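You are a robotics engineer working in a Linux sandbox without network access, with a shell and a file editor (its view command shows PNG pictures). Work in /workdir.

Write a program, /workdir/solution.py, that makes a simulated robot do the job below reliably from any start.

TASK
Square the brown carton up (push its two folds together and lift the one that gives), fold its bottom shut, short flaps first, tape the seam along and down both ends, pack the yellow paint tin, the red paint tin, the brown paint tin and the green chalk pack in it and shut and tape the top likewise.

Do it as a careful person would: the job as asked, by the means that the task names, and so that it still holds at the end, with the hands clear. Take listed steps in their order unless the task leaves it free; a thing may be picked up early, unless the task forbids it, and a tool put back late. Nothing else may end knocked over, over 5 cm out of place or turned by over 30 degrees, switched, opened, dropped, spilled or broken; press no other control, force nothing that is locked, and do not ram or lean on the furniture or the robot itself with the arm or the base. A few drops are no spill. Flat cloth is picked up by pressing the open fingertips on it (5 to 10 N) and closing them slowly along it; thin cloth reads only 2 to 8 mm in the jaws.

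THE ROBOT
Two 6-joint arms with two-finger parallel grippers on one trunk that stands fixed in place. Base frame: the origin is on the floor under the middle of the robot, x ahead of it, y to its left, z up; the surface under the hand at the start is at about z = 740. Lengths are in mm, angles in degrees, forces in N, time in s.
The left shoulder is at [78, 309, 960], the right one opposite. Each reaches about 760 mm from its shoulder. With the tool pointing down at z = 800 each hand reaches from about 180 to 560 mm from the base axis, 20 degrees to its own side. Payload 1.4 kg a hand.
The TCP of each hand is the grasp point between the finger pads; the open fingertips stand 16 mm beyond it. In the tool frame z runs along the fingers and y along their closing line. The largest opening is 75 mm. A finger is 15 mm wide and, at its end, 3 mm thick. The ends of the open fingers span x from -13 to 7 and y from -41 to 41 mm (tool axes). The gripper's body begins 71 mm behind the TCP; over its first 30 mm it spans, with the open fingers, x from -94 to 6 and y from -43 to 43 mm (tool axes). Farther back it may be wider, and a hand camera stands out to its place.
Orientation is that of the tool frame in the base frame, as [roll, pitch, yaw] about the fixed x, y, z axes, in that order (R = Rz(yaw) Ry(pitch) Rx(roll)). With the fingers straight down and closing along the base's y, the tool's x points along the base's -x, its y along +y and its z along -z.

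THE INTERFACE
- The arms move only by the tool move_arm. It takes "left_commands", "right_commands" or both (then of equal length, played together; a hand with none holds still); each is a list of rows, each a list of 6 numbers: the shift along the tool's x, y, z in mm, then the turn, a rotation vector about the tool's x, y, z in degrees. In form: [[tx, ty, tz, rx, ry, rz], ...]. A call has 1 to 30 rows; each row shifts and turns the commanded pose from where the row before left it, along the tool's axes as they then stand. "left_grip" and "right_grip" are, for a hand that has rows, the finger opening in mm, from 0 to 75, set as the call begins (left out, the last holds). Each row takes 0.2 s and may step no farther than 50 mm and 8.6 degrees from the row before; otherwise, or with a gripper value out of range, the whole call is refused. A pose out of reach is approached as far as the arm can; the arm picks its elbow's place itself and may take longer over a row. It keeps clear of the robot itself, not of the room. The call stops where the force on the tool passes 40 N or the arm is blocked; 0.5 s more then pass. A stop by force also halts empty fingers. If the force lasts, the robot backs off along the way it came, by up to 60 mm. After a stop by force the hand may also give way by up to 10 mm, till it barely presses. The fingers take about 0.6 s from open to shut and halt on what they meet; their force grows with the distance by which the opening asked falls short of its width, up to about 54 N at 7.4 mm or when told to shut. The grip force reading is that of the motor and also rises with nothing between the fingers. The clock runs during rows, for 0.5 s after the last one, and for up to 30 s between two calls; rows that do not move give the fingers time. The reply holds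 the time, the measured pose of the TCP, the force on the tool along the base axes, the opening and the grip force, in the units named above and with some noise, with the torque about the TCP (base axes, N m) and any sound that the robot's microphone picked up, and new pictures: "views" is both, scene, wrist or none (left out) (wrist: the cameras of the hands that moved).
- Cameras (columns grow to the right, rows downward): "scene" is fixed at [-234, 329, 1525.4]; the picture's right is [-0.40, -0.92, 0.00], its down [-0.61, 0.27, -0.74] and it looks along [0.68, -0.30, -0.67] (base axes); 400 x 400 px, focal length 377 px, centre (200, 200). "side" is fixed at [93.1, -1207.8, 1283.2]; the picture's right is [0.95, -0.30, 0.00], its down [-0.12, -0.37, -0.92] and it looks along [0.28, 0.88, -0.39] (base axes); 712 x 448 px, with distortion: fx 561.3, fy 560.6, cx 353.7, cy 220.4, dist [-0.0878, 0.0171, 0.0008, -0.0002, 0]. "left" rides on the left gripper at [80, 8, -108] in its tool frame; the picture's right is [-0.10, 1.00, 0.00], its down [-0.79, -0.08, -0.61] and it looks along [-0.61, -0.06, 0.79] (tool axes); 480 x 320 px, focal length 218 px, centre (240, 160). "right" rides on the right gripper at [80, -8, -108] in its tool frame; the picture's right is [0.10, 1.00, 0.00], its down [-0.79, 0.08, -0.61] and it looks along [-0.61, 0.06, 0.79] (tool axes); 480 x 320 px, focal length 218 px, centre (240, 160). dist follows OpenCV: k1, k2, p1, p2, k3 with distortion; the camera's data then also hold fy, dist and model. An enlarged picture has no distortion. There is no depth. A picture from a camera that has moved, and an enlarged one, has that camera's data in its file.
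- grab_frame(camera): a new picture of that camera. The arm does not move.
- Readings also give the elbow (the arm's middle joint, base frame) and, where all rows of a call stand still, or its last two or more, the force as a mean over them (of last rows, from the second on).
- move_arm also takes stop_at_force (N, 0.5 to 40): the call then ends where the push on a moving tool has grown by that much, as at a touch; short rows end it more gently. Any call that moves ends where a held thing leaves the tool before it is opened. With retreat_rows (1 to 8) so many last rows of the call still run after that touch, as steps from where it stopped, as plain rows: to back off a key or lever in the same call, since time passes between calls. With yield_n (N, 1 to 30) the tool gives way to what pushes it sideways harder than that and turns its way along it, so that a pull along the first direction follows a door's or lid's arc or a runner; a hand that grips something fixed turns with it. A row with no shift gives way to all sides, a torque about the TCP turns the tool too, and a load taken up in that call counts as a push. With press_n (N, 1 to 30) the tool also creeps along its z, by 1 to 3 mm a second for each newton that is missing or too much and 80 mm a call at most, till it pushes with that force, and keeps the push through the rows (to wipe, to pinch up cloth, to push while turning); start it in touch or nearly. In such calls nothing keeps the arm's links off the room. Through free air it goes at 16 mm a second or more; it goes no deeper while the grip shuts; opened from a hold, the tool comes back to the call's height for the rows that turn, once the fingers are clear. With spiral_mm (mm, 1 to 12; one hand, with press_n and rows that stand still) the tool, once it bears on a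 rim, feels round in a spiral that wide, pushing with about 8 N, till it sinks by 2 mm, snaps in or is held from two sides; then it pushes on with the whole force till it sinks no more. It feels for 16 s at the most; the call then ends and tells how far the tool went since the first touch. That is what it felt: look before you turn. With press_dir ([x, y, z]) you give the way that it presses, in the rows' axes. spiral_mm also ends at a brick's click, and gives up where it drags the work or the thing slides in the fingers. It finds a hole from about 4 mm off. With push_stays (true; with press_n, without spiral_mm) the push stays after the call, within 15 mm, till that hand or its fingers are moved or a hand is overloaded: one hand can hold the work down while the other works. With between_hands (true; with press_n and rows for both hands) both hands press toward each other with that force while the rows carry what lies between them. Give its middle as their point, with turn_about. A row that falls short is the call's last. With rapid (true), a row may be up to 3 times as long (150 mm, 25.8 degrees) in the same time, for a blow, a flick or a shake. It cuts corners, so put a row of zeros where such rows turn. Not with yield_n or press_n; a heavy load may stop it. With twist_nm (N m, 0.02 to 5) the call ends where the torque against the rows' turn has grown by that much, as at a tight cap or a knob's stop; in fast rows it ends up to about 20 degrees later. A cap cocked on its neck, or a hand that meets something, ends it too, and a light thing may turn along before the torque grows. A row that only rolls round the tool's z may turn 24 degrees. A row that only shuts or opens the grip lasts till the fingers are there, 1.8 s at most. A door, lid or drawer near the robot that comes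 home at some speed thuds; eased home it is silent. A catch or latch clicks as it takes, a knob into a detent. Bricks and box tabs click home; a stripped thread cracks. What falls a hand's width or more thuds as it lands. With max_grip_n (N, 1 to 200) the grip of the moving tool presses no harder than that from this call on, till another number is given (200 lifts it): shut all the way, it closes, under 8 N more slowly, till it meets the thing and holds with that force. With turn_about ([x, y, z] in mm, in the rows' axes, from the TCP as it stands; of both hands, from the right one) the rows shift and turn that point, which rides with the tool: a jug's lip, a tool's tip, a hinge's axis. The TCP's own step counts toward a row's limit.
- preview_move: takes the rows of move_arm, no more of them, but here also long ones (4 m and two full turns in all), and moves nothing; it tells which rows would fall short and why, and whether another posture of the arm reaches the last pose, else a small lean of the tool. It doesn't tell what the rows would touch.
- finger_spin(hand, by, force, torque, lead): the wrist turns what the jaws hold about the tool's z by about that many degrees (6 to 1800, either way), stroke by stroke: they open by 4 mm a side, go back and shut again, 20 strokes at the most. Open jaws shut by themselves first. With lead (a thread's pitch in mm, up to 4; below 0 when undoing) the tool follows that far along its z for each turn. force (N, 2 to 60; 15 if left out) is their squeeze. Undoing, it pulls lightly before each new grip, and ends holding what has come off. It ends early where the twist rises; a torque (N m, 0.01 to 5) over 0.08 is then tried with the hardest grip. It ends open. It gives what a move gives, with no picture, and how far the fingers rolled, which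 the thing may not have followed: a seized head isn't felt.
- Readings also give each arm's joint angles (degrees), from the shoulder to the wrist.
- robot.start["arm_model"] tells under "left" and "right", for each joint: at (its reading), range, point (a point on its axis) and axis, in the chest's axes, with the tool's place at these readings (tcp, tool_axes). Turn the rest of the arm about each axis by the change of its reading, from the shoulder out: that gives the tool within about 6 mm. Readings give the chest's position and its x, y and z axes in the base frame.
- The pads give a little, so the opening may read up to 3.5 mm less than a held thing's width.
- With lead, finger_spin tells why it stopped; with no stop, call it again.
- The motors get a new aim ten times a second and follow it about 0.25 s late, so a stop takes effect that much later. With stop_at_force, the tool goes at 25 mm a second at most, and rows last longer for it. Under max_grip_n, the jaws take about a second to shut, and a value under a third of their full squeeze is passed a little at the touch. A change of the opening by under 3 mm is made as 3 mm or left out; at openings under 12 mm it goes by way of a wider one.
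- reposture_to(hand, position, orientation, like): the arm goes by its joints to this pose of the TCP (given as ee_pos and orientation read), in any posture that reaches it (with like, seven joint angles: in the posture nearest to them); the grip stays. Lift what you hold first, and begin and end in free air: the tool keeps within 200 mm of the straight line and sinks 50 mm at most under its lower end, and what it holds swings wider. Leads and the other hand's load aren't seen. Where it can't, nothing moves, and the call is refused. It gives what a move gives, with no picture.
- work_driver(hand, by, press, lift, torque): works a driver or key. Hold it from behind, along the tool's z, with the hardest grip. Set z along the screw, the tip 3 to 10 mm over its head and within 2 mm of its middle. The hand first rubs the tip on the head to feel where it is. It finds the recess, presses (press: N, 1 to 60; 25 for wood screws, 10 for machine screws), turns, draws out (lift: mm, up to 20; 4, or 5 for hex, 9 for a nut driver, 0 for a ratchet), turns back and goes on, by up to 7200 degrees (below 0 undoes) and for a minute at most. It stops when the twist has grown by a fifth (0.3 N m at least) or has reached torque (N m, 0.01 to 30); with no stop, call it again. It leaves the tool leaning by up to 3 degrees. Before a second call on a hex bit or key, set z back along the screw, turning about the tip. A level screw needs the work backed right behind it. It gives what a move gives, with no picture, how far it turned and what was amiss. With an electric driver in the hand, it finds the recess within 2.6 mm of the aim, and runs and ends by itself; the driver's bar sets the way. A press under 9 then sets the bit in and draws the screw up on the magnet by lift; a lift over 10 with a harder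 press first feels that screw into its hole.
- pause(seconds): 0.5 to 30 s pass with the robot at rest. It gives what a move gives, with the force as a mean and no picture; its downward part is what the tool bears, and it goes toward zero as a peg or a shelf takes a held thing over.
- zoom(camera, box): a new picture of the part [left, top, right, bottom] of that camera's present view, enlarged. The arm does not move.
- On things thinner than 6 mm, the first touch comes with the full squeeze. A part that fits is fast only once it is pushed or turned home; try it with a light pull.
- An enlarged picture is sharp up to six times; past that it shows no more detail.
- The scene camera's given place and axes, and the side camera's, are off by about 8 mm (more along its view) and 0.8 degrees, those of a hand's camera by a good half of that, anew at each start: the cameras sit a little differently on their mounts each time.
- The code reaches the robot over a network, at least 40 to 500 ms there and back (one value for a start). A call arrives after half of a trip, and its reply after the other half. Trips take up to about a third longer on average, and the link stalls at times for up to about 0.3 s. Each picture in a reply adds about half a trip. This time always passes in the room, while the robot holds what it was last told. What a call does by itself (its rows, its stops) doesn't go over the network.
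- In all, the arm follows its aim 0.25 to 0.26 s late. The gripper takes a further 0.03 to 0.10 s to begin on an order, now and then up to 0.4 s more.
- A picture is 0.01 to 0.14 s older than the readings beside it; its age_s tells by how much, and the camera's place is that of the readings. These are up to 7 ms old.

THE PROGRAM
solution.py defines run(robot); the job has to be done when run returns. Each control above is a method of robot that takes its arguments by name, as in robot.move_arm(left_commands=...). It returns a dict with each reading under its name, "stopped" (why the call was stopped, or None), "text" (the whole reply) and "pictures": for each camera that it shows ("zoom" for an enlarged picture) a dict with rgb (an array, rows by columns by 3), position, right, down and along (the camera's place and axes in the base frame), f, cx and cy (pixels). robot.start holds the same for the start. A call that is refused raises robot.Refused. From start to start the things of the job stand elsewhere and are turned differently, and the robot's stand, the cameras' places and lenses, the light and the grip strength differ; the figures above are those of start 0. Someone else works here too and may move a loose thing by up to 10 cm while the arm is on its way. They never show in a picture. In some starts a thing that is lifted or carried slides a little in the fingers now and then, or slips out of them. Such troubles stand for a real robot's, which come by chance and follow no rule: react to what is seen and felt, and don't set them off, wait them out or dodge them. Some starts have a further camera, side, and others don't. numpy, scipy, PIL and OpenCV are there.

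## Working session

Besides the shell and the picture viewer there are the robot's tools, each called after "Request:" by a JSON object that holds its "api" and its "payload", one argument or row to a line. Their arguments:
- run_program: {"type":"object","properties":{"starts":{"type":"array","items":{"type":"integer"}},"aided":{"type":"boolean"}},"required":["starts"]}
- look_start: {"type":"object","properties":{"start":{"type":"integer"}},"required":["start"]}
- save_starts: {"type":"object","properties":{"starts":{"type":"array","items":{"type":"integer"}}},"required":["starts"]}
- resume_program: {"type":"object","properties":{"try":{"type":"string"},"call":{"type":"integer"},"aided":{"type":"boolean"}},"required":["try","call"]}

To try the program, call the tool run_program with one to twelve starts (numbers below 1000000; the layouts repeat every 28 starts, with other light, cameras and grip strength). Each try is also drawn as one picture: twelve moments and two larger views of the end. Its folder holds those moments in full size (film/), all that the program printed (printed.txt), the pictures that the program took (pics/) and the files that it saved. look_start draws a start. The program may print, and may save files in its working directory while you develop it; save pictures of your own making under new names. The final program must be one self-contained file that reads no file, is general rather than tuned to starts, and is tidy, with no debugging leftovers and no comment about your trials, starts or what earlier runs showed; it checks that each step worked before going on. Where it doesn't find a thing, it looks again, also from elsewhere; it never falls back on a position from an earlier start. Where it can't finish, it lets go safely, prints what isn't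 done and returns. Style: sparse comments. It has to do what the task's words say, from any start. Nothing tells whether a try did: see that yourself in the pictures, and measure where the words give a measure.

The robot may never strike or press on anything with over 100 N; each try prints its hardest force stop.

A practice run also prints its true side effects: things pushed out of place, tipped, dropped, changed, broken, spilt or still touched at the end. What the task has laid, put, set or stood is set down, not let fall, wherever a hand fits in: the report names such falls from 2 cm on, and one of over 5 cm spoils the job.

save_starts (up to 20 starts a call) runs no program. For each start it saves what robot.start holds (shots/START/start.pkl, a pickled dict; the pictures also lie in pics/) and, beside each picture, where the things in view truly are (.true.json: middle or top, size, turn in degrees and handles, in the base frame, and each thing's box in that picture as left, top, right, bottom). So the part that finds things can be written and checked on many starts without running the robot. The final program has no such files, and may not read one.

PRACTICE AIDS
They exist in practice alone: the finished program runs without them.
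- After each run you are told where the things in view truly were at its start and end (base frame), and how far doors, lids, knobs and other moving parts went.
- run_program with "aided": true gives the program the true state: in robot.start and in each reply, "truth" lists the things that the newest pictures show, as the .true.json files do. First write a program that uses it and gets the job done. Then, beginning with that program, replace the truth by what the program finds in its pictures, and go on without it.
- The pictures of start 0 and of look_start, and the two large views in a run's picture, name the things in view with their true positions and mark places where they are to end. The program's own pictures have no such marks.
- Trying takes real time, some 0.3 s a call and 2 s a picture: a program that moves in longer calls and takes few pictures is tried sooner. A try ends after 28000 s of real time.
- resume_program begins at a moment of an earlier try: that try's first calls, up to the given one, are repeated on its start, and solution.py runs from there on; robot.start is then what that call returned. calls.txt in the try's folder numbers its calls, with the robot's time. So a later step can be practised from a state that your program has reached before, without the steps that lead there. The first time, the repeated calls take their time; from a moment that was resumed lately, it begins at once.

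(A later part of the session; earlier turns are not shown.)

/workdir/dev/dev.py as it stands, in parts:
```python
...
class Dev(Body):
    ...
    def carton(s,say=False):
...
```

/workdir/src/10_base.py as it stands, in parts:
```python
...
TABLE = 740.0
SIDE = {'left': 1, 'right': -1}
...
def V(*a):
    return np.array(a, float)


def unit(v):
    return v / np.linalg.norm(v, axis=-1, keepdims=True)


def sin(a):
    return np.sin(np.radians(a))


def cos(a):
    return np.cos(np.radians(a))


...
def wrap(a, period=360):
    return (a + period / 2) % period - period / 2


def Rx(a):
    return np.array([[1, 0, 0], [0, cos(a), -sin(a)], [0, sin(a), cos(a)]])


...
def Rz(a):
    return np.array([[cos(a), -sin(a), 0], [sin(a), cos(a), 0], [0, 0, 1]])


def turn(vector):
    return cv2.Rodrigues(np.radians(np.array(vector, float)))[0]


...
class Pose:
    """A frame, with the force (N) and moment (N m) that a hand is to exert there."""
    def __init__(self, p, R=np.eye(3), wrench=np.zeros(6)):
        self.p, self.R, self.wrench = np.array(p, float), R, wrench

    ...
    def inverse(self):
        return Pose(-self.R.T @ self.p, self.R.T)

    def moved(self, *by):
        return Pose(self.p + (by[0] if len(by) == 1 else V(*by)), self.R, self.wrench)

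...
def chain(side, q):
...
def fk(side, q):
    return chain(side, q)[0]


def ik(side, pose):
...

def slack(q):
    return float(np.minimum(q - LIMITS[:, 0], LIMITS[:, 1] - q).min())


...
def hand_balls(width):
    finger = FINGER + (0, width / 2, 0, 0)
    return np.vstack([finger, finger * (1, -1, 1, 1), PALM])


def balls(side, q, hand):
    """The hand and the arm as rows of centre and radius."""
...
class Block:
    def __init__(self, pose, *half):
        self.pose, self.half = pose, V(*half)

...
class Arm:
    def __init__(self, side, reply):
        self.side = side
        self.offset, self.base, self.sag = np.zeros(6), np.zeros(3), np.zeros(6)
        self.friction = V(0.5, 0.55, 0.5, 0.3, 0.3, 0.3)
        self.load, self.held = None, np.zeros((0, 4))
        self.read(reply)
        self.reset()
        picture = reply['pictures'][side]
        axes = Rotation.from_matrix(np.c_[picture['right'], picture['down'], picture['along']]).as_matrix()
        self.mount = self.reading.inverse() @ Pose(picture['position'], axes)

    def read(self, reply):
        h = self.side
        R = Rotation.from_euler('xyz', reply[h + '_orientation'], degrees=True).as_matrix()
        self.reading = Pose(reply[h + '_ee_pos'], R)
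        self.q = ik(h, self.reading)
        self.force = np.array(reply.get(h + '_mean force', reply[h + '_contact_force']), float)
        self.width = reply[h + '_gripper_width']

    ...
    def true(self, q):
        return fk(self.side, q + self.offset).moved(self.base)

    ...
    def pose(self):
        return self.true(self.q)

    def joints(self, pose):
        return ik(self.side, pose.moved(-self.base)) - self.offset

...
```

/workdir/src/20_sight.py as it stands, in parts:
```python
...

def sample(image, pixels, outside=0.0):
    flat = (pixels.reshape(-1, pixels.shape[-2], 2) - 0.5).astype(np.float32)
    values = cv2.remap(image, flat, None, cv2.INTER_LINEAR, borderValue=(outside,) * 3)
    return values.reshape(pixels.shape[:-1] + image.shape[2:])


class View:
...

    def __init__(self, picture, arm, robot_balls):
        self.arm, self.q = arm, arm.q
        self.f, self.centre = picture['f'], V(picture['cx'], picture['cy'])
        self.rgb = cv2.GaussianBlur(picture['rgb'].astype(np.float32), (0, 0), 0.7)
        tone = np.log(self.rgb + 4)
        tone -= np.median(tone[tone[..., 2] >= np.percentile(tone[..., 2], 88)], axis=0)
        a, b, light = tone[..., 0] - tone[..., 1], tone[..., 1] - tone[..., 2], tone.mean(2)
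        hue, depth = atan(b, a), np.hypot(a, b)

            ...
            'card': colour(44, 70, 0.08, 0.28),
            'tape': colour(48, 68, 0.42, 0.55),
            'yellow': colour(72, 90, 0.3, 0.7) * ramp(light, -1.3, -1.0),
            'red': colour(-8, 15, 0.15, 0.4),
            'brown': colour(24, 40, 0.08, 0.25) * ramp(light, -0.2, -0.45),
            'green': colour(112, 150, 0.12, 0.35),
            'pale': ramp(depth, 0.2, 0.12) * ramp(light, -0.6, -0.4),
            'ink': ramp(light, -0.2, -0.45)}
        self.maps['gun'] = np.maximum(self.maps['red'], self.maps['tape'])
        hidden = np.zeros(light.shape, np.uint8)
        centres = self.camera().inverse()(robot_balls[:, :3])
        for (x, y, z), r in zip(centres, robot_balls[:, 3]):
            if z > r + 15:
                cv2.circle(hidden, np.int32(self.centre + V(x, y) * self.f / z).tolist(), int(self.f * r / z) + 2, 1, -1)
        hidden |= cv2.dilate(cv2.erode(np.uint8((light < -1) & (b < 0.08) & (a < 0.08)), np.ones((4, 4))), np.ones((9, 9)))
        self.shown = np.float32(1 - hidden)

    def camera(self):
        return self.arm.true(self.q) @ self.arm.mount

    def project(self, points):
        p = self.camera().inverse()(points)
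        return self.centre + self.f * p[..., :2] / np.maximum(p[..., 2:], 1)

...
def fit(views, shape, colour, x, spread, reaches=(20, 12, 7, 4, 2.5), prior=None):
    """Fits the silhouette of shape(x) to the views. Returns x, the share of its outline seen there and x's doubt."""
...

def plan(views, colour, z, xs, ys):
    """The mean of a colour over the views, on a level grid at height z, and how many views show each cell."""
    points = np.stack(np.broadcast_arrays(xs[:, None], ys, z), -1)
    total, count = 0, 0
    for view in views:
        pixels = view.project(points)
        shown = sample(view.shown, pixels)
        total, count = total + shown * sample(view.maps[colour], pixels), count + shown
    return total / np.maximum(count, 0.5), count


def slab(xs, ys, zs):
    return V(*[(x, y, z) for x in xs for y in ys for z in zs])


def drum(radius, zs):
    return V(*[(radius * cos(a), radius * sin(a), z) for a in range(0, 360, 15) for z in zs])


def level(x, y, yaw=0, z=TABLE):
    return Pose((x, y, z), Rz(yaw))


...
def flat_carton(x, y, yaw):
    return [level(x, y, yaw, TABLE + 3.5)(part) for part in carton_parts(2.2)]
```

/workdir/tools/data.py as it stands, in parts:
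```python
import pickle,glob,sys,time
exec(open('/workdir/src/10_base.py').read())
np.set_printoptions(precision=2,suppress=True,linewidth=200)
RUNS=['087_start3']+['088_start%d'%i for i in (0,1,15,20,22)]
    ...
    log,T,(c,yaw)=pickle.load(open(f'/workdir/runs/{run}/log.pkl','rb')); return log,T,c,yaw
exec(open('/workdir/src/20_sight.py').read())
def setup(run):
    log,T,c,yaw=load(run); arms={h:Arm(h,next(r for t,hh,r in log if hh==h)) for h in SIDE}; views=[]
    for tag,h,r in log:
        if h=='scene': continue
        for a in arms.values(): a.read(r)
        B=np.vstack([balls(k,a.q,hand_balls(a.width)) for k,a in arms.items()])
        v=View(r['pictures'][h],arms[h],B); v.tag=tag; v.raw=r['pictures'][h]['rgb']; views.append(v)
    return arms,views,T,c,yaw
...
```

View /workdir/scratch/a.png

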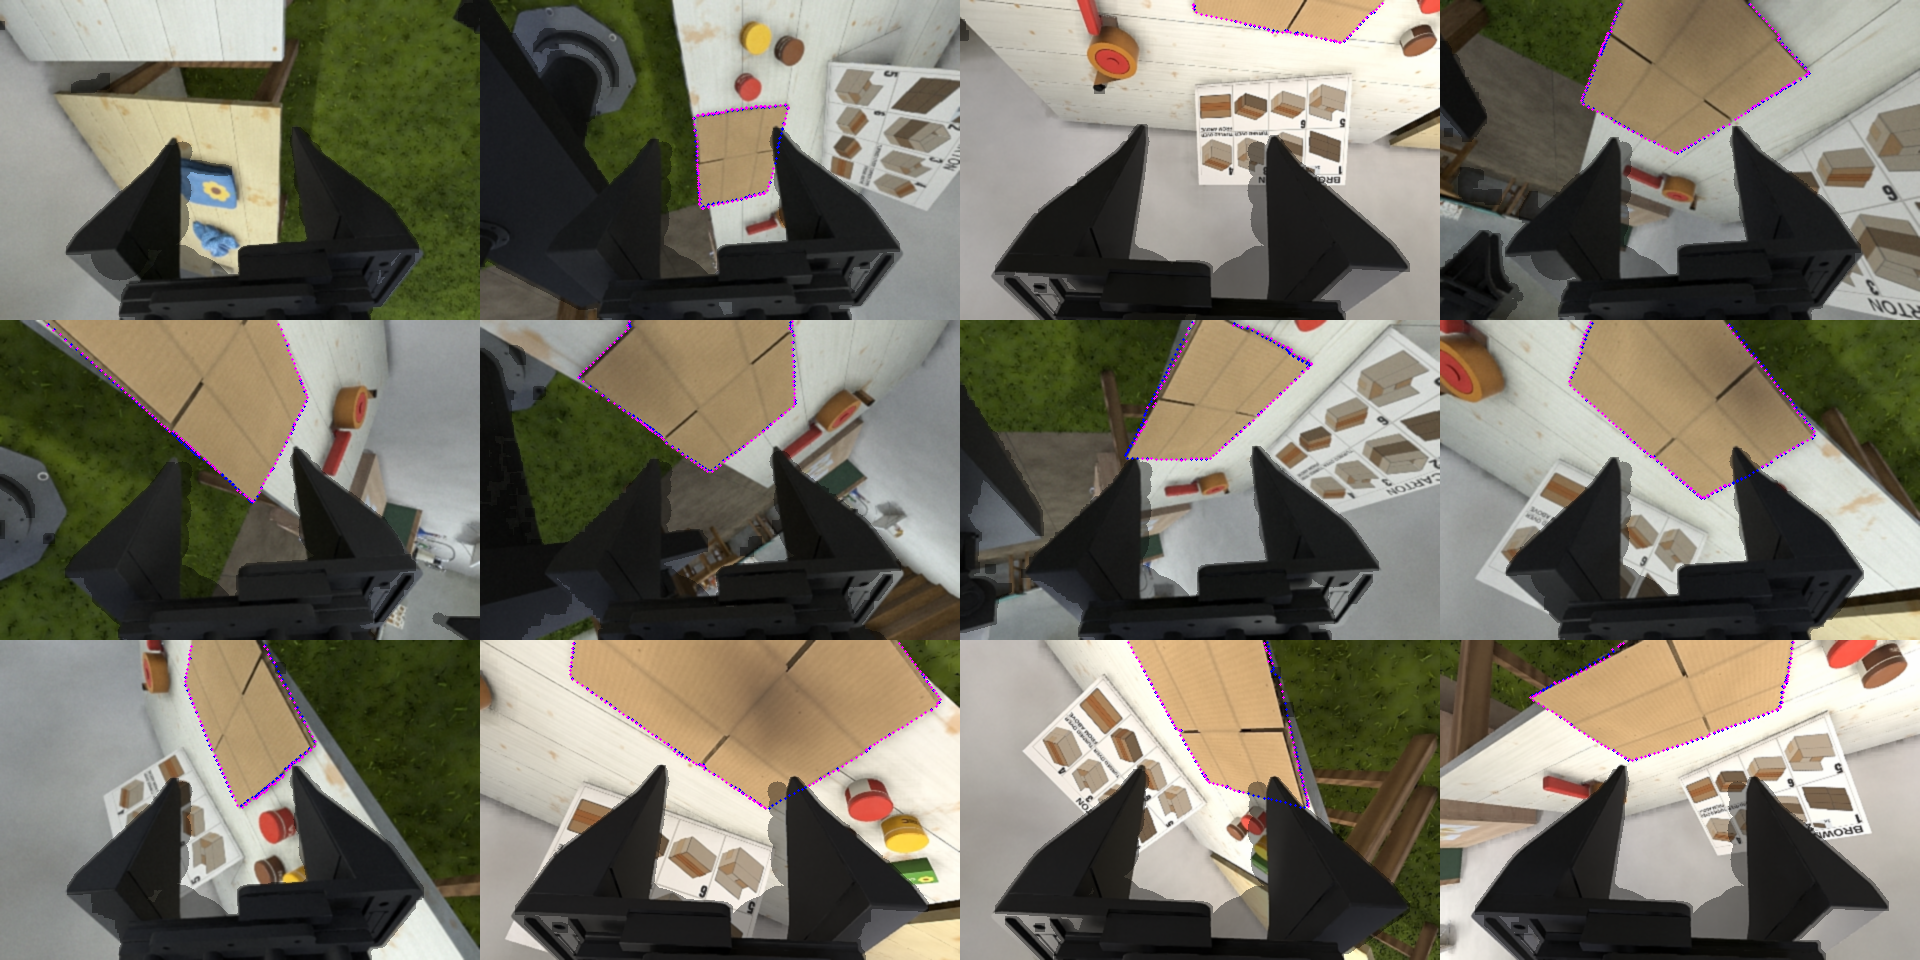

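```bash
cd /workdir && cat > scratch/c2.py <<'EOF'
exec(open('/workdir/tools/data.py').read())
def weight(side,q):
    tool,p,axes=chain(side,q)
    masses=[(1.5,(p[1]+p[2])/2,2),(1.0,(p[2]+p[3])/2,3),(0.45,p[4],4),(0.9,tool(-40,0,-110),6)]
    t=np.zeros(6)
    for m,c,n in masses: t[:n]+=(axes[:n]*np.cross((c-p[:n])/1000,V(0,0,-9.81*m))).sum(1)
    return t
def true(self,q):
    key=tuple(q); 
    if key not in CACHE[self.side]: CACHE[self.side][key]=weight(self.side,q)
    g=CACHE[self.side][key]
    return fk(self.side,q+self.offset+self.sag*g+self.lash*np.tanh(g/.05)).moved(self.base)
CACHE={h:{} for h in SIDE}; Arm.true=true; Arm.lash=0
def tips(views):
    L=np.median([v.rgb.mean(2) for v in views],0); L=np.percentile([v.rgb.mean(2) for v in views],75,axis=0); out=[]
    for x0,x1 in((130,235),(245,350)):
        m=L[90:200,x0:x1]<(L[90:110,x0:x1].mean()+55)/2; ys,xs=np.nonzero(m); y0=ys.min(); k=ys<=y0+3; out.append((xs[k].mean()+x0+.5,y0+90))
    return np.array(out)
D=[setup(r) for r in RUNS]
for mode in sys.argv[1:]:
  print(mode); ALL=[]
  for run,(arms,views,T,c,yaw) in zip(RUNS,D):
    for a in arms.values(): a.M=getattr(a,'M',a.mount)
    def shape(x):
        for h,p in zip(SIDE,x[6:].reshape(2,-1)):
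            a=arms[h]; a.offset,a.base,a.mount=p[:6],p[6:9],a.M@Pose(p[9:12],turn(p[12:15])); a.sag=p[15:21]; a.lash=p[21:27]
        C=level(*x[:3]); return [C((C.inverse()(P)-(70,0,0))*(1+x[3]/170,1+x[4]/120,1+x[5]/10)+(70,0,0)) for P in flat_carton(*x[:3])]
    e=1e-4; S=lambda k,s,n: [s if k in mode else e]*n
    x,q,d=fit(views,shape,'card',np.r_[c[:2],yaw,np.zeros(57)],[30,30,6]+S('z',2,3)+2*([1.5]*3+[3]*3+[10]*3+[6]*3+[.5]*3+S('s',.3,6)+S('l',.3,6)),(40,25,12,7,4,2.5,2))
    s=''
    for h,a in arms.items():
        vs=[v for v in views if v.arm is a]; p=a.mount.inverse()(V([7,-39,16],[7,39,16])); u=V(240,160)+217.5*p[:,:2]/p[:,2:]; s+=str((tips(vs)-u).ravel().round(1))
    print(' ',run[9:],(x[:3]-np.r_[c[:2],yaw]).round(1),x[3:6].round(1),'med %.2f'%(np.median(abs(fit.miss))),s)
    ALL+=list(x[6:].reshape(2,-1))
  ALL=np.array(ALL)
  for k in (0,1): print('  mean',ALL[k::2].mean(0)); print('  std ',ALL[k::2].std(0))
EOF
python3 scratch/c2.py n z zs zl zsl
```

```text
n
  3 [7.3 1.2 0.3] [ 0. -0. -0.] med 0.50 [-3.5  3.7  0.6  2.7][-2.5  0.5 -1.1  0.4]
  0 [0.  5.4 1.2] [ 0. -0. -0.] med 0.56 [-2.5  1.3  0.2  0.8][-2.2  4.6  1.9  5.4]
  1 [-8.  -5.5 -1.3] [-0.  0. -0.] med 0.51 [-1.8 -1.8  1.1  0.2][-1.7  4.1  1.1  4.9]
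  15 [-8.7 -3.9 -0.3] [ 0. -0. -0.] med 0.53 [ 1.  -0.7  3.8 -1.8][-2.1  3.7  1.3  4.1]
  20 [-4.   3.5 -0.1] [-0.  0. -0.] med 0.45 [0.7 2.  2.6 1.5][-1.4  3.4 -0.   4. ]
  22 [-20.3   0.6   0.4] [ 0. -0. -0.] med 0.61 [-1.9  2.1  0.4  1.4][-2.7  2.9 -0.8  3.2]
  mean [-0.44  1.46  0.18  0.87 -0.82 -0.56  1.78  1.31  7.19 -0.58 -2.11  0.4  -0.31  0.19  0.18  0.    0.    0.   -0.   -0.    0.    0.    0.    0.    0.    0.    0.  ]
  std  [0.64 0.57 0.24 2.21 1.17 1.49 4.85 1.17 4.3  2.08 3.3  3.6  0.2  0.24 0.17 0.   0.   0.   0.   0.   0.   0.   0.   0.   0.   0.   0.  ]
  mean [-0.05 -0.06  0.19  0.47  0.    1.23 -1.49 -1.17 -1.96  0.96  1.07  2.23 -0.15 -0.22 -0.15  0.    0.    0.    0.   -0.    0.    0.    0.    0.    0.   -0.    0.  ]
  std  [0.62 0.32 0.37 2.88 0.62 1.78 5.31 1.43 2.5  3.81 3.57 6.47 0.28 0.23 0.21 0.   0.   0.   0.   0.   0.   0.   0.   0.   0.   0.   0.  ]
z
  3 [5.9 0.5 0.4] [ 2.5  0.6 -1.3] med 0.45 [-3.5  3.7  2.   2.4][-3.5  2.7  2.2  2.8]
  0 [-0.2  4.8  1.3] [ 1.9  0.4 -1. ] med 0.49 [-2.9  1.6  0.3  1.2][-2.7  4.   2.1  5. ]
  1 [-8.9 -4.5 -1.1] [ 0.9  1.5 -3.3] med 0.56 [-2.3  0.2  1.4  2. ][-1.9  4.9  1.8  5.7]
  15 [-10.7  -3.   -0.1] [ 2.1  0.1 -0.9] med 0.53 [-0.6  0.9  3.5 -0.1][-3.2  4.3  2.   4.9]
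  20 [-3.8  3.4 -0.1] [ 1.5  1.3 -2.1] med 0.43 [-0.8  2.9  2.3  2.4][-2.3  4.5  1.1  5.2]
  22 [-20.3   0.5   0.4] [ 1.8  0.6 -2.6] med 0.55 [-1.7  2.8  1.2  2. ][-3.2  2.5  0.3  2.9]
  mean [-0.32  1.44  0.22  0.93 -0.81 -0.37  2.33  2.58  6.13 -0.65 -1.12 -0.78 -0.21  0.19  0.17  0.    0.    0.   -0.    0.    0.    0.    0.    0.    0.    0.    0.  ]
  std  [0.64 0.52 0.19 2.13 1.19 1.57 4.38 1.08 3.84 2.09 3.18 3.57 0.25 0.21 0.16 0.   0.   0.   0.   0.   0.   0.   0.   0.   0.   0.   0.  ]
  mean [ 0.15  0.26  0.01  0.45  0.    1.33 -1.74 -2.68 -2.43  1.11  1.89  0.17 -0.12 -0.22 -0.15  0.    0.    0.    0.   -0.    0.    0.    0.    0.    0.    0.    0.  ]
  std  [0.5  0.27 0.27 2.9  0.62 1.66 4.88 1.28 2.2  3.59 3.77 5.36 0.35 0.19 0.18 0.   0.   0.   0.   0.   0.   0.   0.   0.   0.   0.   0.  ]
zs
  3 [4.3 0.  0.3] [ 2.   0.3 -1.3] med 0.44 [-2.9  4.3  2.9  2.9][-4.1  4.3  2.7  4.5]
  0 [-1.4  5.9  1.3] [ 1.3  0.1 -1. ] med 0.42 [-2.8  2.3  0.5  1.8][-2.2  4.2  2.3  5. ]
  1 [-9.9 -2.1 -1.1] [ 0.4  1.  -3.3] med 0.55 [-2.5  1.7  1.9  3.5][-1.7  4.6  1.   5.3]
  15 [-13.1  -0.4   0. ] [ 1.6 -0.4 -0.8] med 0.49 [-2.4  6.6  2.9  5.8][-3.2  4.6  1.6  5.2]
  20 [-4.3  3.1 -0. ] [ 1.3  1.  -2.4] med 0.42 [-0.9  3.2  1.8  2.7][-2.   4.9  0.9  5.5]
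  22 [-23.    1.7   0.5] [ 0.1 -0.4 -3. ] med 0.46 [-2.3  5.3  0.7  4.6][-3.8  4.2 -0.7  4.7]
  mean [-0.33  0.34  0.27  1.11 -0.76 -0.35  2.42  0.72  1.66 -0.78  0.37 -1.22 -0.13  0.19  0.17  0.    0.05  0.07  0.1   0.05  0.01  0.    0.    0.    0.    0.    0.  ]
  std  [0.59 0.61 0.7  2.15 1.16 1.55 4.02 1.68 2.87 2.08 3.24 3.51 0.21 0.2  0.15 0.   0.04 0.12 0.14 0.15 0.   0.   0.   0.   0.   0.   0.  ]
  mean [ 0.14 -0.53  0.47  0.44  0.01  1.28 -1.73 -0.91 -4.36  0.96  2.27  0.5  -0.1  -0.21 -0.14  0.    0.05 -0.01  0.16 -0.01  0.02  0.    0.    0.    0.    0.    0.  ]
  std  [0.48 0.62 0.59 2.77 0.61 1.68 4.56 1.76 2.05 3.63 3.45 4.72 0.35 0.2  0.18 0.   0.03 0.12 0.17 0.16 0.01 0.   0.   0.   0.   0.   0.  ]
zl
  3 [5.6 1.1 0.4] [ 2.2  0.5 -1.8] med 0.44 [-2.5  3.5  1.6  2.3][-3.4  1.6  1.2  1.7]
  0 [-0.3  5.7  1.5] [ 1.7  0.3 -2. ] med 0.42 [-2.4 -0.7 -0.8 -1. ][-2.7  0.8 -0.1  2. ]
  1 [-9.5 -4.9 -1. ] [ 0.9  1.7 -4.4] med 0.47 [-1.6 -0.3  1.   1.5][-2.4  2.6  0.6  3.5]
  15 [-10.4  -2.9  -0.1] [ 2.2  0.2 -0.7] med 0.51 [-0.8  1.5  3.9  0.4][-3.   3.5  2.   4.1]
  20 [-4.5  3.9  0. ] [ 1.4  1.1 -3.3] med 0.45 [-0.8  3.   1.7  2.6][-1.3  4.4  0.8  4.9]
  22 [-19.8   0.9   0.6] [ 1.9  0.6 -2.9] med 0.48 [-2.7  1.6 -1.2  1.1][-3.7  1.3 -0.3  1.8]
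  mean [-0.33  1.36  0.41  0.8  -0.8  -0.32  2.47  2.34  7.82 -0.91 -1.48  0.35 -0.15  0.21  0.19  0.    0.    0.   -0.   -0.    0.    0.    0.05  0.02  0.04  0.11  0.14]
  std  [0.65 0.45 0.36 2.08 1.18 1.59 4.46 1.   3.95 2.31 3.26 3.41 0.27 0.22 0.18 0.   0.   0.   0.   0.   0.   0.   0.02 0.01 0.09 0.11 0.06]
  mean [ 0.16  0.43  0.06  0.2   0.01  1.27 -1.83 -2.52 -0.38  0.66  0.74  1.29 -0.14 -0.17 -0.1   0.    0.   -0.    0.   -0.    0.    0.    0.03  0.    0.15  0.06  0.15]
  std  [0.5  0.26 0.21 2.85 0.65 1.62 5.07 1.11 1.78 3.7  3.86 5.46 0.31 0.16 0.17 0.   0.   0.   0.   0.   0.   0.   0.05 0.01 0.04 0.09 0.07]
zsl
  3 [3.9 0.4 0.3] [ 1.7  0.  -1.5] med 0.41 [-2.4  3.9  2.3  2.6][-3.7  4.2  2.2  4.3]
  0 [-1.2  6.6  1.5] [ 1.3  0.1 -1.7] med 0.40 [-2.4  0.3 -0.5 -0.1][-2.6  2.1  0.5  3.1]
  1 [-9.4 -3.  -1. ] [ 0.9  1.7 -3.9] med 0.45 [-2.5  0.9  1.4  2.7][-2.1  1.   0.1  2. ]
  15 [-12.8   0.4  -0. ] [ 1.5 -0.3 -0.7] med 0.48 [-3.4  8.6  3.3  7.8][-2.7  4.   1.9  4.6]
  20 [-5.1  3.5 -0. ] [ 1.2  0.9 -3.5] med 0.44 [-0.7  3.2  1.5  2.8][-1.   4.7  0.9  5.2]
  22 [-22.1   1.6   0.5] [ 0.6 -0.2 -3. ] med 0.45 [-2.7  3.5 -1.1  3. ][-3.6  2.9 -0.7  3.4]
  mean [-0.32  0.31  0.36  1.06 -0.75 -0.29  2.66  0.82  2.67 -1.08  0.07 -0.47 -0.09  0.22  0.2   0.    0.05  0.07  0.12  0.    0.01  0.    0.01  0.01  0.03  0.07  0.13]
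  std  [0.59 0.57 0.8  2.1  1.17 1.57 4.04 1.27 4.14 2.14 3.37 3.52 0.21 0.19 0.15 0.   0.03 0.12 0.1  0.1  0.   0.   0.02 0.03 0.05 0.14 0.05]
  mean [ 0.18 -0.13  0.38  0.28  0.01  1.28 -1.88 -1.1  -2.05  0.76  1.27  1.31 -0.11 -0.18 -0.11  0.    0.03 -0.02  0.07 -0.06  0.01  0.    0.    0.01  0.13  0.07  0.14]
  std  [0.49 0.62 0.35 2.77 0.64 1.64 4.61 1.42 2.24 3.68 3.58 4.82 0.28 0.17 0.17 0.   0.03 0.06 0.13 0.15 0.   0.   0.09 0.01 0.03 0.09 0.09]
```

```bash
cd /workdir && python3 - <<'EOF'
s=open('/workdir/src/10_base.py').read()
s=s.replace("self.offset, self.base, self.sag = np.zeros(6), np.zeros(3), np.zeros(6)","self.offset, self.base = np.zeros(6), np.zeros(3)")
s=s.replace("return fk(self.side, q + self.offset).moved(self.base)","return fk(self.side, q + self.offset + sag(q)).moved(self.base)")
s=s.replace("        return ik(self.side, pose.moved(-self.base)) - self.offset","        q = ik(self.side, pose.moved(-self.base)) - self.offset\n        return q - sag(q)")
s=s.replace("def slack(q):",'''def sag(q):
    """How far the links give under the arm's own weight."""
    upper, fore, hand = sin(np.cumsum(q[1:4]) - (0, 14, 0)) * (8.0, 4.6, 1.45)
    return V(0, 0.05 * (upper + fore + hand), 0.05 * (fore + hand), 0.13 * hand, 0, 0)


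def slack(q):''')
open('/workdir/src/10_base.py','w').write(s)
s=open('/workdir/src/20_sight.py').read()
s=s.replace("""        hidden = np.zeros(light.shape, np.uint8)
        centres = self.camera().inverse()(robot_balls[:, :3])
        for (x, y, z), r in zip(centres, robot_balls[:, 3]):
            if z > r + 15:
                cv2.circle(hidden, np.int32(self.centre + V(x, y) * self.f / z).tolist(), int(self.f * r / z) + 2, 1, -1)
        hidden |= cv2.dilate(cv2.erode(np.uint8((light < -1) & (b < 0.08) & (a < 0.08)), np.ones((4, 4))), np.ones((9, 9)))
        self.shown = np.float32(1 - hidden)
""","""        robot = np.uint8((light < -0.9) & (b < 0.08) & (a < 0.08))
        self.light, self.shown = light, np.float32(1 - cv2.dilate(cv2.erode(robot, np.ones((5, 5))), np.ones((11, 11))))
""").replace("def __init__(self, picture, arm, robot_balls):","def __init__(self, picture, arm):")
s+='''

def camera_place(views):
    """Where a hand's camera sits in the tool frame, from where it sees the tips of the open fingers."""
    view = views[0]
    light = cv2.resize(np.percentile([v.light for v in views], 75, axis=0), None, fx=4, fy=4)
    across, sums = 0, 0
    for tip in V([FINGERTIP[0], -FINGERTIP[1], FINGERTIP[2]], FINGERTIP):
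        x, y = np.int32(4 * view.project(view.arm.true(view.q)(tip)))
        rows, columns = np.nonzero(light[y - 130:y + 130, x - 160:x + 160] < -0.6)
        if len(rows) < 50 or rows.min() == 0:
            return None
        top = rows < rows.min() + 14
        pixel = V(columns[top].mean() + x - 159.5, rows[top].mean() + y - 129.5) / 4
        ray = unit(view.arm.mount.R @ V(*(pixel - view.centre), view.f))
        square = np.eye(3) - np.outer(ray, ray)
        across, sums = across + square, sums + square @ tip
    return np.linalg.solve(across, sums)
'''
open('/workdir/src/20_sight.py','w').write(s)
s=open('/workdir/tools/data.py').read()
s=s.replace("        B=np.vstack([balls(k,a.q,hand_balls(a.width)) for k,a in arms.items()])\n","").replace(",arms[h],B)",",arms[h])")
open('/workdir/tools/data.py','w').write(s)
EOF
cat > scratch/c3.py <<'EOF'
exec(open('/workdir/tools/data.py').read())
FINGERTIP=V(4,40,13.5); E=[]
for run in RUNS:
    arms,views,T,c,yaw=setup(run); M={h:a.mount for h,a in arms.items()}
    P={h:camera_place([v for v in views if v.arm is a]) for h,a in arms.items()}
    def shape(x):
        for h,p in zip(SIDE,x[6:].reshape(2,-1)):
            a=arms[h]; a.offset,a.base,a.mount=p[:6],p[6:9],Pose(M[h].p+p[9:12],M[h].R@turn(p[12:15]))
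        C=level(*x[:3]); return [C((C.inverse()(P)-(70,0,0))*(1+x[3]/170,1+x[4]/120,1+x[5]/10)+(70,0,0)) for P in flat_carton(*x[:3])]
    x,q,d=fit(views,shape,'card',np.r_[c[:2],yaw,np.zeros(33)],[30,30,6,1,1,1]+2*([1.5]*3+[3]*3+[10]*3+[6]*3+[.5]*3),(40,25,12,7,4,2.5,2))
    for h,a in arms.items(): print(run,h,P[h]-M[h].p,a.mount.p-P[h]); E.append(np.r_[a.mount.p-P[h],P[h]-M[h].p]*([1,SIDE[h],1]*2))
    print(np.median(abs(fit.miss)),x[3:6],[ (k,t) for k,t in T.items() if 'leaf' in k])
print(np.mean(E,0),np.std(E,0)); print(T['red tape gun'])
EOF
python3 scratch/c3.py; grep -h -A12 'carton leaflet' shots/17/pics/*.true.json | tr -d ' \n' | head -c 600
```

```text
087_start3 left [-4.48  3.47  0.28] [ 1.4  -1.53 -2.26]
087_start3 right [-10.65  -4.94   8.42] [ 1.86 -1.02  0.43]
0.4499469624382572 [ 1.25 -0.14 -0.71] []
088_start0 left [-1.08 -3.11  4.81] [ 1.23 -1.34  1.05]
088_start0 right [-0.28  1.48 -1.58] [ 1.17  1.45 -1.29]
0.46898485730365136 [ 1.12 -0.05 -0.9 ] [('carton leaflet', {'name': 'carton leaflet', 'centre': [658.0, -211.0, 873.0], 'size': [420.0, 193.0, 265.0], 'yaw': -73.0, 'tilt': 0, 'foot_top_z': [740.0, 1005.0]})]
088_start1 left [ 0.71  0.52 -3.95] [ 1.42 -0.83 -0.35]
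088_start1 right [ 1.89 -1.27 -4.74] [-1.62  1.49 -2.59]
0.5618590586374672 [ 0.04  0.96 -2.04] [('carton leaflet', {'name': 'carton leaflet', 'centre': [776.0, -136.0, 873.0], 'size': [420.0, 193.0, 265.0], 'yaw': -78.0, 'tilt': 0, 'foot_top_z': [740.0, 1005.0]})]
088_start15 left [-1.59  0.4   3.03] [2.34 1.17 0.55]
088_start15 right [-5.7   1.07 -4.79] [ 0.08  0.86 -1.96]
0.540438840381832 [ 1.29 -0.46 -0.73] []
088_start20 left [ 3.34 -0.3   0.89] [ 0.57 -0.72  0.79]
088_start20 right [-1.48  5.13  2.01] [-0.61  0.11  0.58]
0.39330879157241727 [ 0.66  0.66 -1.74] []
088_start22 left [ 0.33  0.69 -7.24] [ 0.84 -1.27  1.28]
088_start22 right [2.39 2.72 0.99] [ 0.9  -0.01  0.53]
0.5029587032357611 [ 0.85 -0.02 -1.95] []
[ 0.8  -0.62 -0.27 -1.38 -0.21 -0.16] [1.04 0.91 1.32 3.77 2.66 4.33]
{'name': 'red tape gun', 'centre': [433.0, -502.0, 769.0], 'size': [307.0, 125.0, 58.0], 'yaw': -11.0, 'tilt': 0, 'foot_top_z': [740.0, 798.0], 'handles': [[338.0, -501.0, 769.0]]}
{"time_s":0.0,"things":[{"name":"browncarton","centre":[299.0,-123.0,742.0],"size":[200.0,101.0,4.0],"yaw":-78.0,"tilt":0,"foot_top_z":[740.0,743.0],"box":[95,23,137,92]},{"name":"yellowpainttin","centre":[255.0,219.0,759.0],"size":[50.0,50.0,38.0],"yaw":-130.0,"tilt":0,"foot_top_z":[740.0,778.0],"box":[260,15,299,60]},{"name":"browncartoninside","top":[255.0,-132.0,813.0],"size":[188.0,128.0],"yaw":-78.0},{"name":"redpainttin","centre":[466.0,113.0,759.0],"size":[50.0,50.0,38.0],"yaw":-176.0,"tilt":0,"foot_top_z":[740.0,778.0],"box":[206,144,232,174]},{"name":"brownpainttin","centre":[476.0,2
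```

```bash
cd /workdir && python3 - <<'EOF'
s=open('/workdir/src/20_sight.py').read()
s=s.replace("for tip in V([FINGERTIP[0], -FINGERTIP[1], FINGERTIP[2]], FINGERTIP):","for tip in V([4.8, -39.5, 13.3], [4.8, 39.5, 13.3]):")
s+='''

def calibrate(views, carton):
    """Fits both arms' joint offsets, bases and camera mounts to pictures of the flat carton."""
    arms = list(dict.fromkeys(view.arm for view in views))
    mounts, spread = [], [30, 30, 6, 1]
    for arm in arms:
        seat = camera_place([view for view in views if view.arm is arm])
        mounts.append(Pose(arm.mount.p if seat is None else seat, arm.mount.R))
        spread += [1.2] * 3 + [3] * 3 + [10, 4, 8] + [5 if seat is None else 0.7] * 3 + [0.5] * 3

    def shape(x):
        for arm, mount, own in zip(arms, mounts, x[4:].reshape(len(arms), -1)):
            arm.offset, arm.base, arm.mount = own[:6], own[6:9], mount @ Pose(own[9:12], turn(own[12:]))
        return [part + x[3] * unit((part - V(*x[:2], 0)) * (1, 1, 0) - 70 * Rz(x[2])[:, 0]) for part in flat_carton(*x[:3])]

    x, seen, _ = fit(views, shape, 'card', np.r_[carton, np.zeros(len(spread) - 3)], spread, (50, 40, 30, 20, 12, 7, 4, 2.5))
    shape(x)
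    return x[:3], seen
'''
open('/workdir/src/20_sight.py','w').write(s)
EOF
cat > scratch/c4.py <<'EOF'
exec(open('/workdir/tools/data.py').read())
out=[]
for run in RUNS[1:3]:
    arms,views,T,c,yaw=setup(run); x,q=calibrate(views,np.r_[c[:2],yaw]); print(x,q)
    G=level(*x)@level(*c[:2],yaw).inverse()
    t=T['carton leaflet']; L=G@level(*t['centre'][:2],t['yaw'])@Pose((0,-96.5,0),Rx(63))
    us,vs=np.meshgrid(np.arange(-240,240,1.),np.arange(320,-20,-1.)); P=L(np.stack([us,vs,0*us],-1))
    A=[];S=[]
    for v in views:
        p=v.project(P); A.append(sample(v.rgb,p)); S.append(sample(v.shown,p))
    k=np.argsort([-s.sum() for s in S])[:1]; ims=[A[i] for i in k]
    I=sum(sample(v.maps['card'],v.project(P))*s for v,s in zip(views,S))/(sum(S)+.01); ims.append(np.dstack([I*255]*3))
    t=T['red tape gun']; H=G@level(*t['centre'][:2],t['yaw'],0)@Pose((36,8.5,0))
    us,vs=np.meshgrid(np.arange(-220,140,.75),np.arange(127.5,-127.5,-.75))
    v=max([v for v in views if v.tag=='survey'],key=lambda v: sample(v.shown,v.project(H(np.stack([us,vs,0*us+790],-1)))).sum()/np.linalg.norm(v.camera().p-H(0,0,790))**3)
    for z in (795,780): ims.append(sample(v.rgb,v.project(H(np.stack([us,vs,0*us+z],-1)))))
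    for im in ims[2:]:
        for g in range(-200,140,50): cv2.line(im,(int((g+220)/.75),0),(int((g+220)/.75),340),(0,0,255))
        for g in range(-100,101,50): cv2.line(im,(0,int((127.5-g)/.75)),(480,int((127.5-g)/.75)),(0,0,255))
    out.append(np.hstack(ims))
cv2.imwrite('scratch/a.png',np.uint8(np.vstack(out))[...,::-1])
EOF
python3 scratch/c4.py
```

```text
[ 389.75 -202.92 -109.42] 0.9624016321772079
[ 376.58 -268.51  -17.44] 0.95066358915176
```

View /workdir/scratch/a.png

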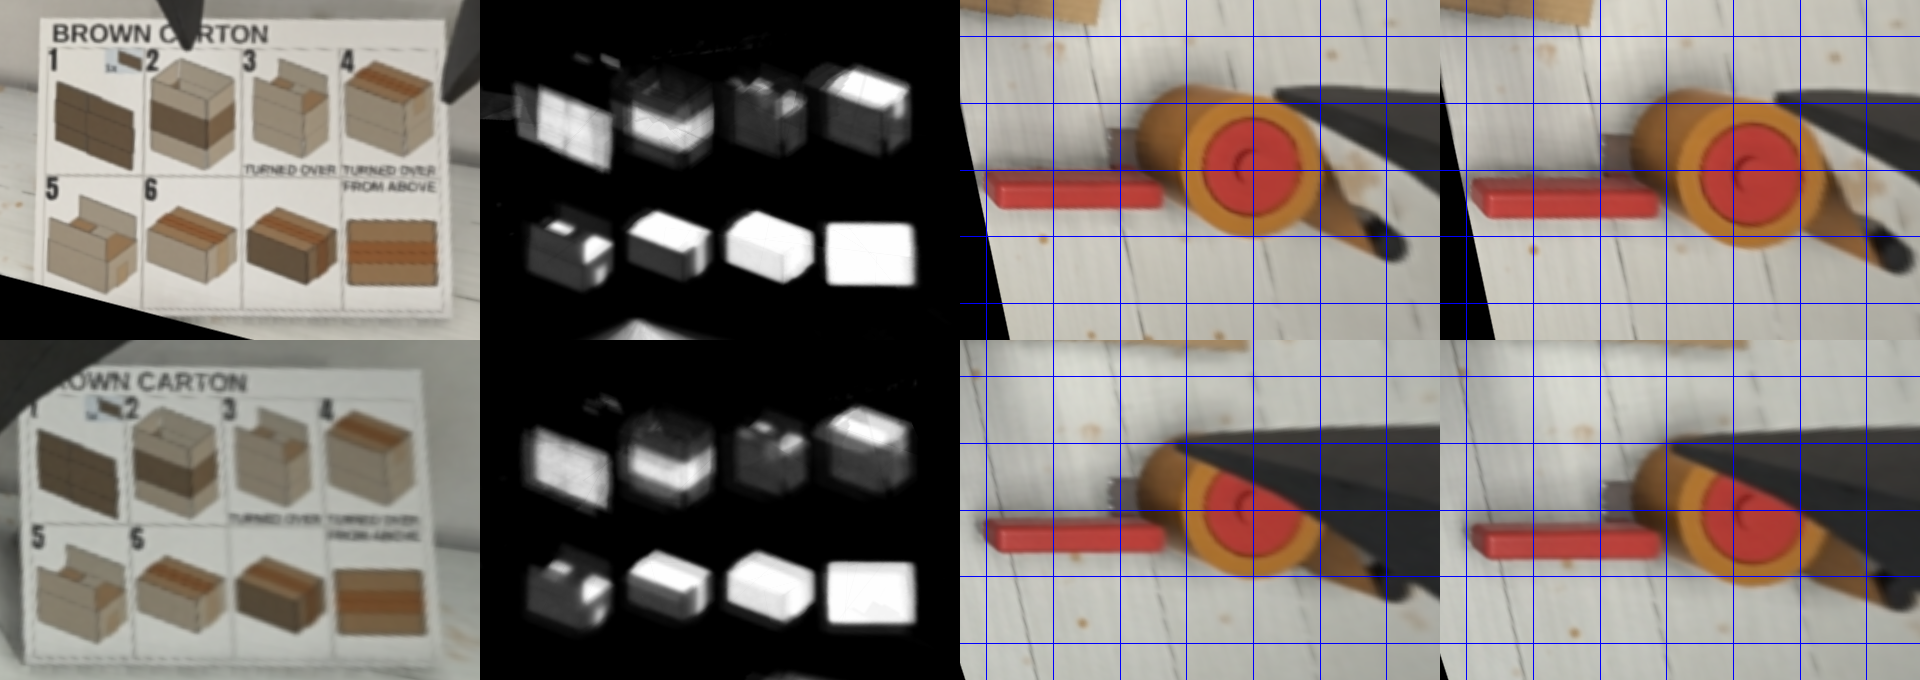

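```bash
cd /workdir && python3 - <<'EOF'
s=open('/workdir/src/20_sight.py').read()
i=s.index("def plan("); j=s.index("def slab(")
s=s[:i]+'''def colour_at(views, colour, points):
    """The mean of a colour over the views that show these points, and how many do."""
    total, count = 0, 0
    for view in views:
        pixels = view.project(points)
        shown = sample(view.shown, pixels)
        total, count = total + shown * sample(view.maps[colour], pixels), count + shown
    return total / np.maximum(count, 0.5), count


def hunt(views, colour, inside, outside, spots, yaws=(0,)):
    """The spot and yaw at which a pattern's inside points best show a colour and its outside points don't."""
    best = (-np.inf, None)
    for yaw in yaws:
        like = colour_at(views, colour, np.float32(spots[:, None] + np.vstack([inside, outside]) @ Rz(yaw).T))[0]
        scores = like[:, :len(inside)].mean(1) - like[:, len(inside):].mean(1)
        if scores.max() > best[0]:
            best = scores.max(), np.r_[spots[scores.argmax(), :2], yaw]
    return best


def grid(xs, ys, step):
    return slab(np.arange(xs[0], xs[1] + 1, step), np.arange(ys[0], ys[1] + 1, step), [TABLE])


def around(spot, radius, step):
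    return grid(spot[0] + V(-radius, radius), spot[1] + V(-radius, radius), step)


'''+s[j:]
s=s.replace('''def drum(radius, zs):
    return V(*[(radius * cos(a), radius * sin(a), z) for a in range(0, 360, 15) for z in zs])''','''def drum(radius, zs, step=15):
    return V(*[(radius * cos(a), radius * sin(a), z) for a in range(0, 360, step) for z in zs])''')
s=s.replace('''    flat = (pixels.reshape(-1, pixels.shape[-2], 2) - 0.5).astype(np.float32)
    values = cv2.remap(image, flat, None, cv2.INTER_LINEAR, borderValue=(outside,) * 3)
''','''    flat = (pixels.reshape(-1, pixels.shape[-2], 2) - 0.5).astype(np.float32)
    values = cv2.remap(image, flat, None, cv2.INTER_LINEAR)
''').replace("def sample(image, pixels, outside=0.0):","def sample(image, pixels):").replace("        self.maps['gun'] = np.maximum(self.maps['red'], self.maps['tape'])\n","")
s+='''

def find_flat(views):
    """The flat carton's x, y and yaw, roughly."""
    inside = slab((-150, -75, 0, 75, 150), (-100, -35, 35, 100), [8])
    outside = np.vstack([slab((-195, 195), (-100, -35, 35, 100), [8]), slab((-150, -75, 0, 75, 150), (-145, 145), [8])])
    _, x = hunt(views, 'card', inside, outside, grid((220, 720), (-480, 200), 20), range(-140, 40, 10))
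    score, x = hunt(views, 'card', inside, outside, around(x, 30, 10), x[2] + np.arange(-9, 10, 3))
    return np.r_[level(*x)(-70, 0, 0)[:2], x[2]] if score > 0.5 else None


def turned_round(views, flat):
    """Whether the slots of the flat carton's upper layer show that it lies the other way round."""
    light = lambda u: np.mean([sample(view.light, view.project(level(*flat)(slab([u], SLOT, [10]))[None])).mean()
                               for view in views])
    return light(100) < light(40)


SLOT = np.r_[-115:-55:10, 65:125:10]


def find_thing(views, name, spots):
    """A thing's x, y and yaw, or None."""
    colour, yaws = name, (0,)
    if name == 'gun':
        colour, yaws = 'red', range(-180, 180, 10)
        parts = [drum(37, (54, 55)), slab((-190, -66), (-34, -12), (15, 43))]
        inside = np.vstack([drum(22, [55], 90), slab((-175, -145, -115, -85), [-23], [35])])
        outside = np.vstack([drum(55, [55], 90), slab((-165, -105), (-60, 14), [35])])
    elif name == 'green':
        yaws = range(-90, 90, 20)
        parts = [slab((-37.5, 37.5), (-22.5, 22.5), (0, 26))]
        inside, outside = slab((-30, 0, 30), (-15, 15), [22]), np.vstack([slab((-25, 25), (-38, 38), [22]), drum(55, [22], 180)])
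    else:
        parts = [drum(25, (0, 38))]
        inside, outside = np.vstack([drum(16, [37], 60), [0, 0, 37]]), drum(40, [37], 45)
    score, x = hunt(views, colour, inside, outside, spots, yaws)
    find_thing.score = score  #DEV
    if score < 0.35:
        return None
    x, seen, _ = fit(views, lambda x: [level(*x)(part) for part in parts], colour, x, (8, 8, 10), (8, 5, 4, 3, 2.5))
    find_thing.seen = seen  #DEV
    return x if seen > 0.35 else None


def find_leaflet(views):
    """The leaning leaflet's x, y and yaw, by its two rows of drawings."""
    sheet = Pose((0, -96.5, 0), Rx(63))
    inside = sheet(slab(np.add.outer((-146, -49, 49, 146), (-22, 22)).ravel(), (65, 200), [0]))
    outside = sheet(np.vstack([slab((-146, -49, 49, 146), (15, 122), [0]), slab((-205, 205), (65, 200), [0])]))
    _, x = hunt(views, 'ink', inside, outside, grid((550, 950), (-500, 200), 16), range(-130, -49, 8))
    score, x = hunt(views, 'ink', inside, outside, around(x, 20, 5), x[2] + np.arange(-8, 9, 2))
    find_leaflet.score = score  #DEV
    return x if score > 0.4 else None


def find_table(views, spot):
    """The outline of the table top on which this spot lies."""
    points = grid((100, 900), (-800, 800), 5).reshape(161, -1, 3)
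    (pale, count), card = colour_at(views, 'pale', points), colour_at(views, 'card', points)[0]
    flat = np.hypot(*(points - spot)[..., :2].T).T < 100
    top = cv2.morphologyEx(np.uint8((pale > 0.6) | flat), cv2.MORPH_OPEN, np.ones((5, 5)))
    labels = cv2.connectedComponents(cv2.dilate(top, np.ones((3, 3))) | np.uint8((card > 0.6) & (points[..., 1] < spot[1] + 250)))[1]
    mine = (labels == np.median(labels[flat])) & (pale > 0.6) & (top > 0)
    return cv2.convexHull(np.float32(points[mine][:, :2]))
'''
open('/workdir/src/20_sight.py','w').write(s)
EOF
cat > scratch/c5.py <<'EOF'
exec(open('/workdir/tools/data.py').read())
out=[]
for run in RUNS:
    arms,views,T,c,yaw=setup(run); t0=time.time(); sv=[v for v in views if v.tag=='survey']; x0=find_flat(sv); t1=time.time()
    views=[v for i,v in enumerate(views) if v.tag=='survey' or i%3]
    x,q=calibrate(views,x0); print(run,x0-np.r_[c[:2],yaw],x-np.r_[c[:2],yaw],'%.2f'%q,turned_round(views,x),'t %.1f'%(t1-t0))
    G=level(*x)@level(*c[:2],yaw).inverse(); dy=x[2]-yaw
    for n,k in (('gun','red tape gun'),('yellow','yellow paint tin'),('red','red paint tin'),('brown','brown paint tin'),('green','green chalk pack')):
        t=T[k]; p=(G@level(*t['centre'][:2],t['yaw']))(*((36,8.5,0) if n=='gun' else (0,0,0))); t0=time.time()
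        if n=='gun':
            y=hunt(sv,'red',drum(25,[55],60),drum(58,[55],45),grid((300,750),(-750,-250),10))[1]; r=find_thing(sv,n,around(y,10,10))
        else: r=find_thing(sv,n,grid((200,800),(-250,520),10))
        print('   ',n,None if r is None else np.r_[r[:2]-p[:2],wrap(r[2]-t['yaw']-dy,180)*(n[0]=='g')],'%.2f %.2f t %.1f'%(find_thing.score,find_thing.seen,time.time()-t0))
    t0=time.time(); L=find_leaflet(views[::2]); print('    leaflet',L,'%.2f t %.1f'%(find_leaflet.score,time.time()-t0),T.get('carton leaflet',{}).get('centre'),T.get('carton leaflet',{}).get('yaw'))
    H=find_table(views,level(*x)(70,0,0))
    P=grid((100,900),(-800,800),2.5).reshape(321,-1,3); S=[sample(v.shown,v.project(P))[...,None] for v in views]
    im=np.uint8(sum(sample(v.rgb,v.project(P))*s for v,s in zip(views,S))/(sum(S)+.01)); px=lambda p: np.int32((np.array(p)[...,1::-1]-(-800,100))/2.5)
    cv2.polylines(im,[px(H[:,0])],True,(255,0,255)); cv2.polylines(im,[px(level(*L)(slab((-210,210),[-96.5],[0])))],True,(0,0,255),2); out.append(im[::-1,::-1])
cv2.imwrite('scratch/a.png',np.vstack([np.hstack(out[:3]),np.hstack(out[3:])])[...,::-1])
EOF
python3 scratch/c5.py
```

```text
087_start3 [-20.8   27.76   3.34] [4.22 1.19 0.12] 0.92 False t 0.1Traceback (most recent call last):
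  File "/workdir/scratch/c5.py", line 9, in <module>
    t=T[k]; p=(G@level(*t['centre'][:2],t['yaw']))(*((36,8.5,0) if n=='gun' else (0,0,0))); t0=time.time()
      ~^^^
KeyError: 'red tape gun'
```

```bash
cd /workdir && sed -i "s/        t=T\[k\]; p=/        t=T.get(k,dict(centre=(0,0),yaw=0)); p=/" scratch/c5.py && python3 scratch/c5.py
```

```text
087_start3 [-20.8   27.76   3.34] [4.22 1.19 0.12] 0.92 False t 0.1
    gun [ 662.06 -484.24   -2.81] 0.90 0.95 t 0.1
    yellow [ 0.22  1.41 -0.  ] 0.90 0.97 t 0.1
    red [-0.39  1.79  0.  ] 0.91 0.89 t 0.1
    brown [-0.07  0.61 -0.  ] 0.84 0.90 t 0.1
    green [-0.42  0.24  4.16] 0.79 0.95 t 0.1
    leaflet [865. -52. -76.] 0.92 t 0.1 None None
088_start0 [-18.19  -2.3   17.42] [-2.57  6.38  1.33] 0.98 False t 0.1
    gun [-0.    1.57  1.42] 0.93 0.93 t 0.1
    yellow [ 0.9   1.07 -0.  ] 0.89 0.85 t 0.0
    red [ 2.06 -1.19  0.  ] 0.96 0.90 t 0.0
    brown [ 1.   -1.04 -0.  ] 0.91 0.90 t 0.0
    green [ 2.42 -1.99 -0.65] 0.97 1.00 t 0.1
    leaflet [ 652. -191.  -74.] 0.93 t 0.1 [658.0, -211.0, 873.0] -73.0
088_start1 [18.11 13.09  0.26] [-7.28 -3.72 -1.07] 0.97 False t 0.1
    gun [1.58 1.96 2.11] 0.88 0.95 t 0.1
    yellow [-5.23 -0.04 -0.  ] 0.90 0.67 t 0.0
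    red [-1.09 -1.76  0.  ] 0.89 0.81 t 0.0
    brown [-2.28  0.48  0.  ] 0.87 0.76 t 0.0
    green [-3.78  0.06  3.56] 0.76 0.78 t 0.1
    leaflet [ 779. -148.  -78.] 0.96 t 0.1 [776.0, -136.0, 873.0] -78.0
088_start15 [7.09 5.89 0.26] [-10.68  -2.09   0.02] 0.91 False t 0.1
    gun [-0.06  2.21  1.42] 0.82 0.96 t 0.1
    yellow [ 1.15 -1.38  0.  ] 0.88 0.96 t 0.0
    red [ 0.92  0.8  -0.  ] 0.86 0.88 t 0.0
    brown [-0.26 -2.51 -0.  ] 0.85 1.00 t 0.0
    green [ 2.39 -0.47 -0.4 ] 0.87 0.96 t 0.1
    leaflet [875. -79. -98.] 0.97 t 0.1 None None
088_start20 [  2.77 -25.05   3.26] [-4.98  3.86  0.02] 1.00 False t 0.1
    gun [0.96 0.93 1.72] 0.88 0.94 t 0.1
    yellow [-0.28 -0.22  0.  ] 0.84 1.01 t 0.0
    red [-0.3  -0.66 -0.  ] 0.97 0.93 t 0.0
    brown [-1.48  0.14 -0.  ] 0.90 1.06 t 0.0
    green [-0.09 -0.96  0.23] 0.93 0.98 t 0.1
    leaflet [ 790. -201.  -96.] 0.98 t 0.1 None None
088_start22 [28.8   6.03 -1.15] [-19.05   0.47   0.35] 0.98 False t 0.1
    gun [2.47 2.25 1.73] 0.99 0.77 t 0.1
    yellow [ 2.29  1.17 -0.  ] 0.92 0.83 t 0.0
    red [ 1.34 -0.05  0.  ] 0.85 0.97 t 0.0
    brown [ 3.16 -1.16  0.  ] 0.87 0.99 t 0.0
    green [-0.54  0.78  0.64] 0.82 0.97 t 0.1
    leaflet [ 763. -175.  -86.] 0.95 t 0.1 None None
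```

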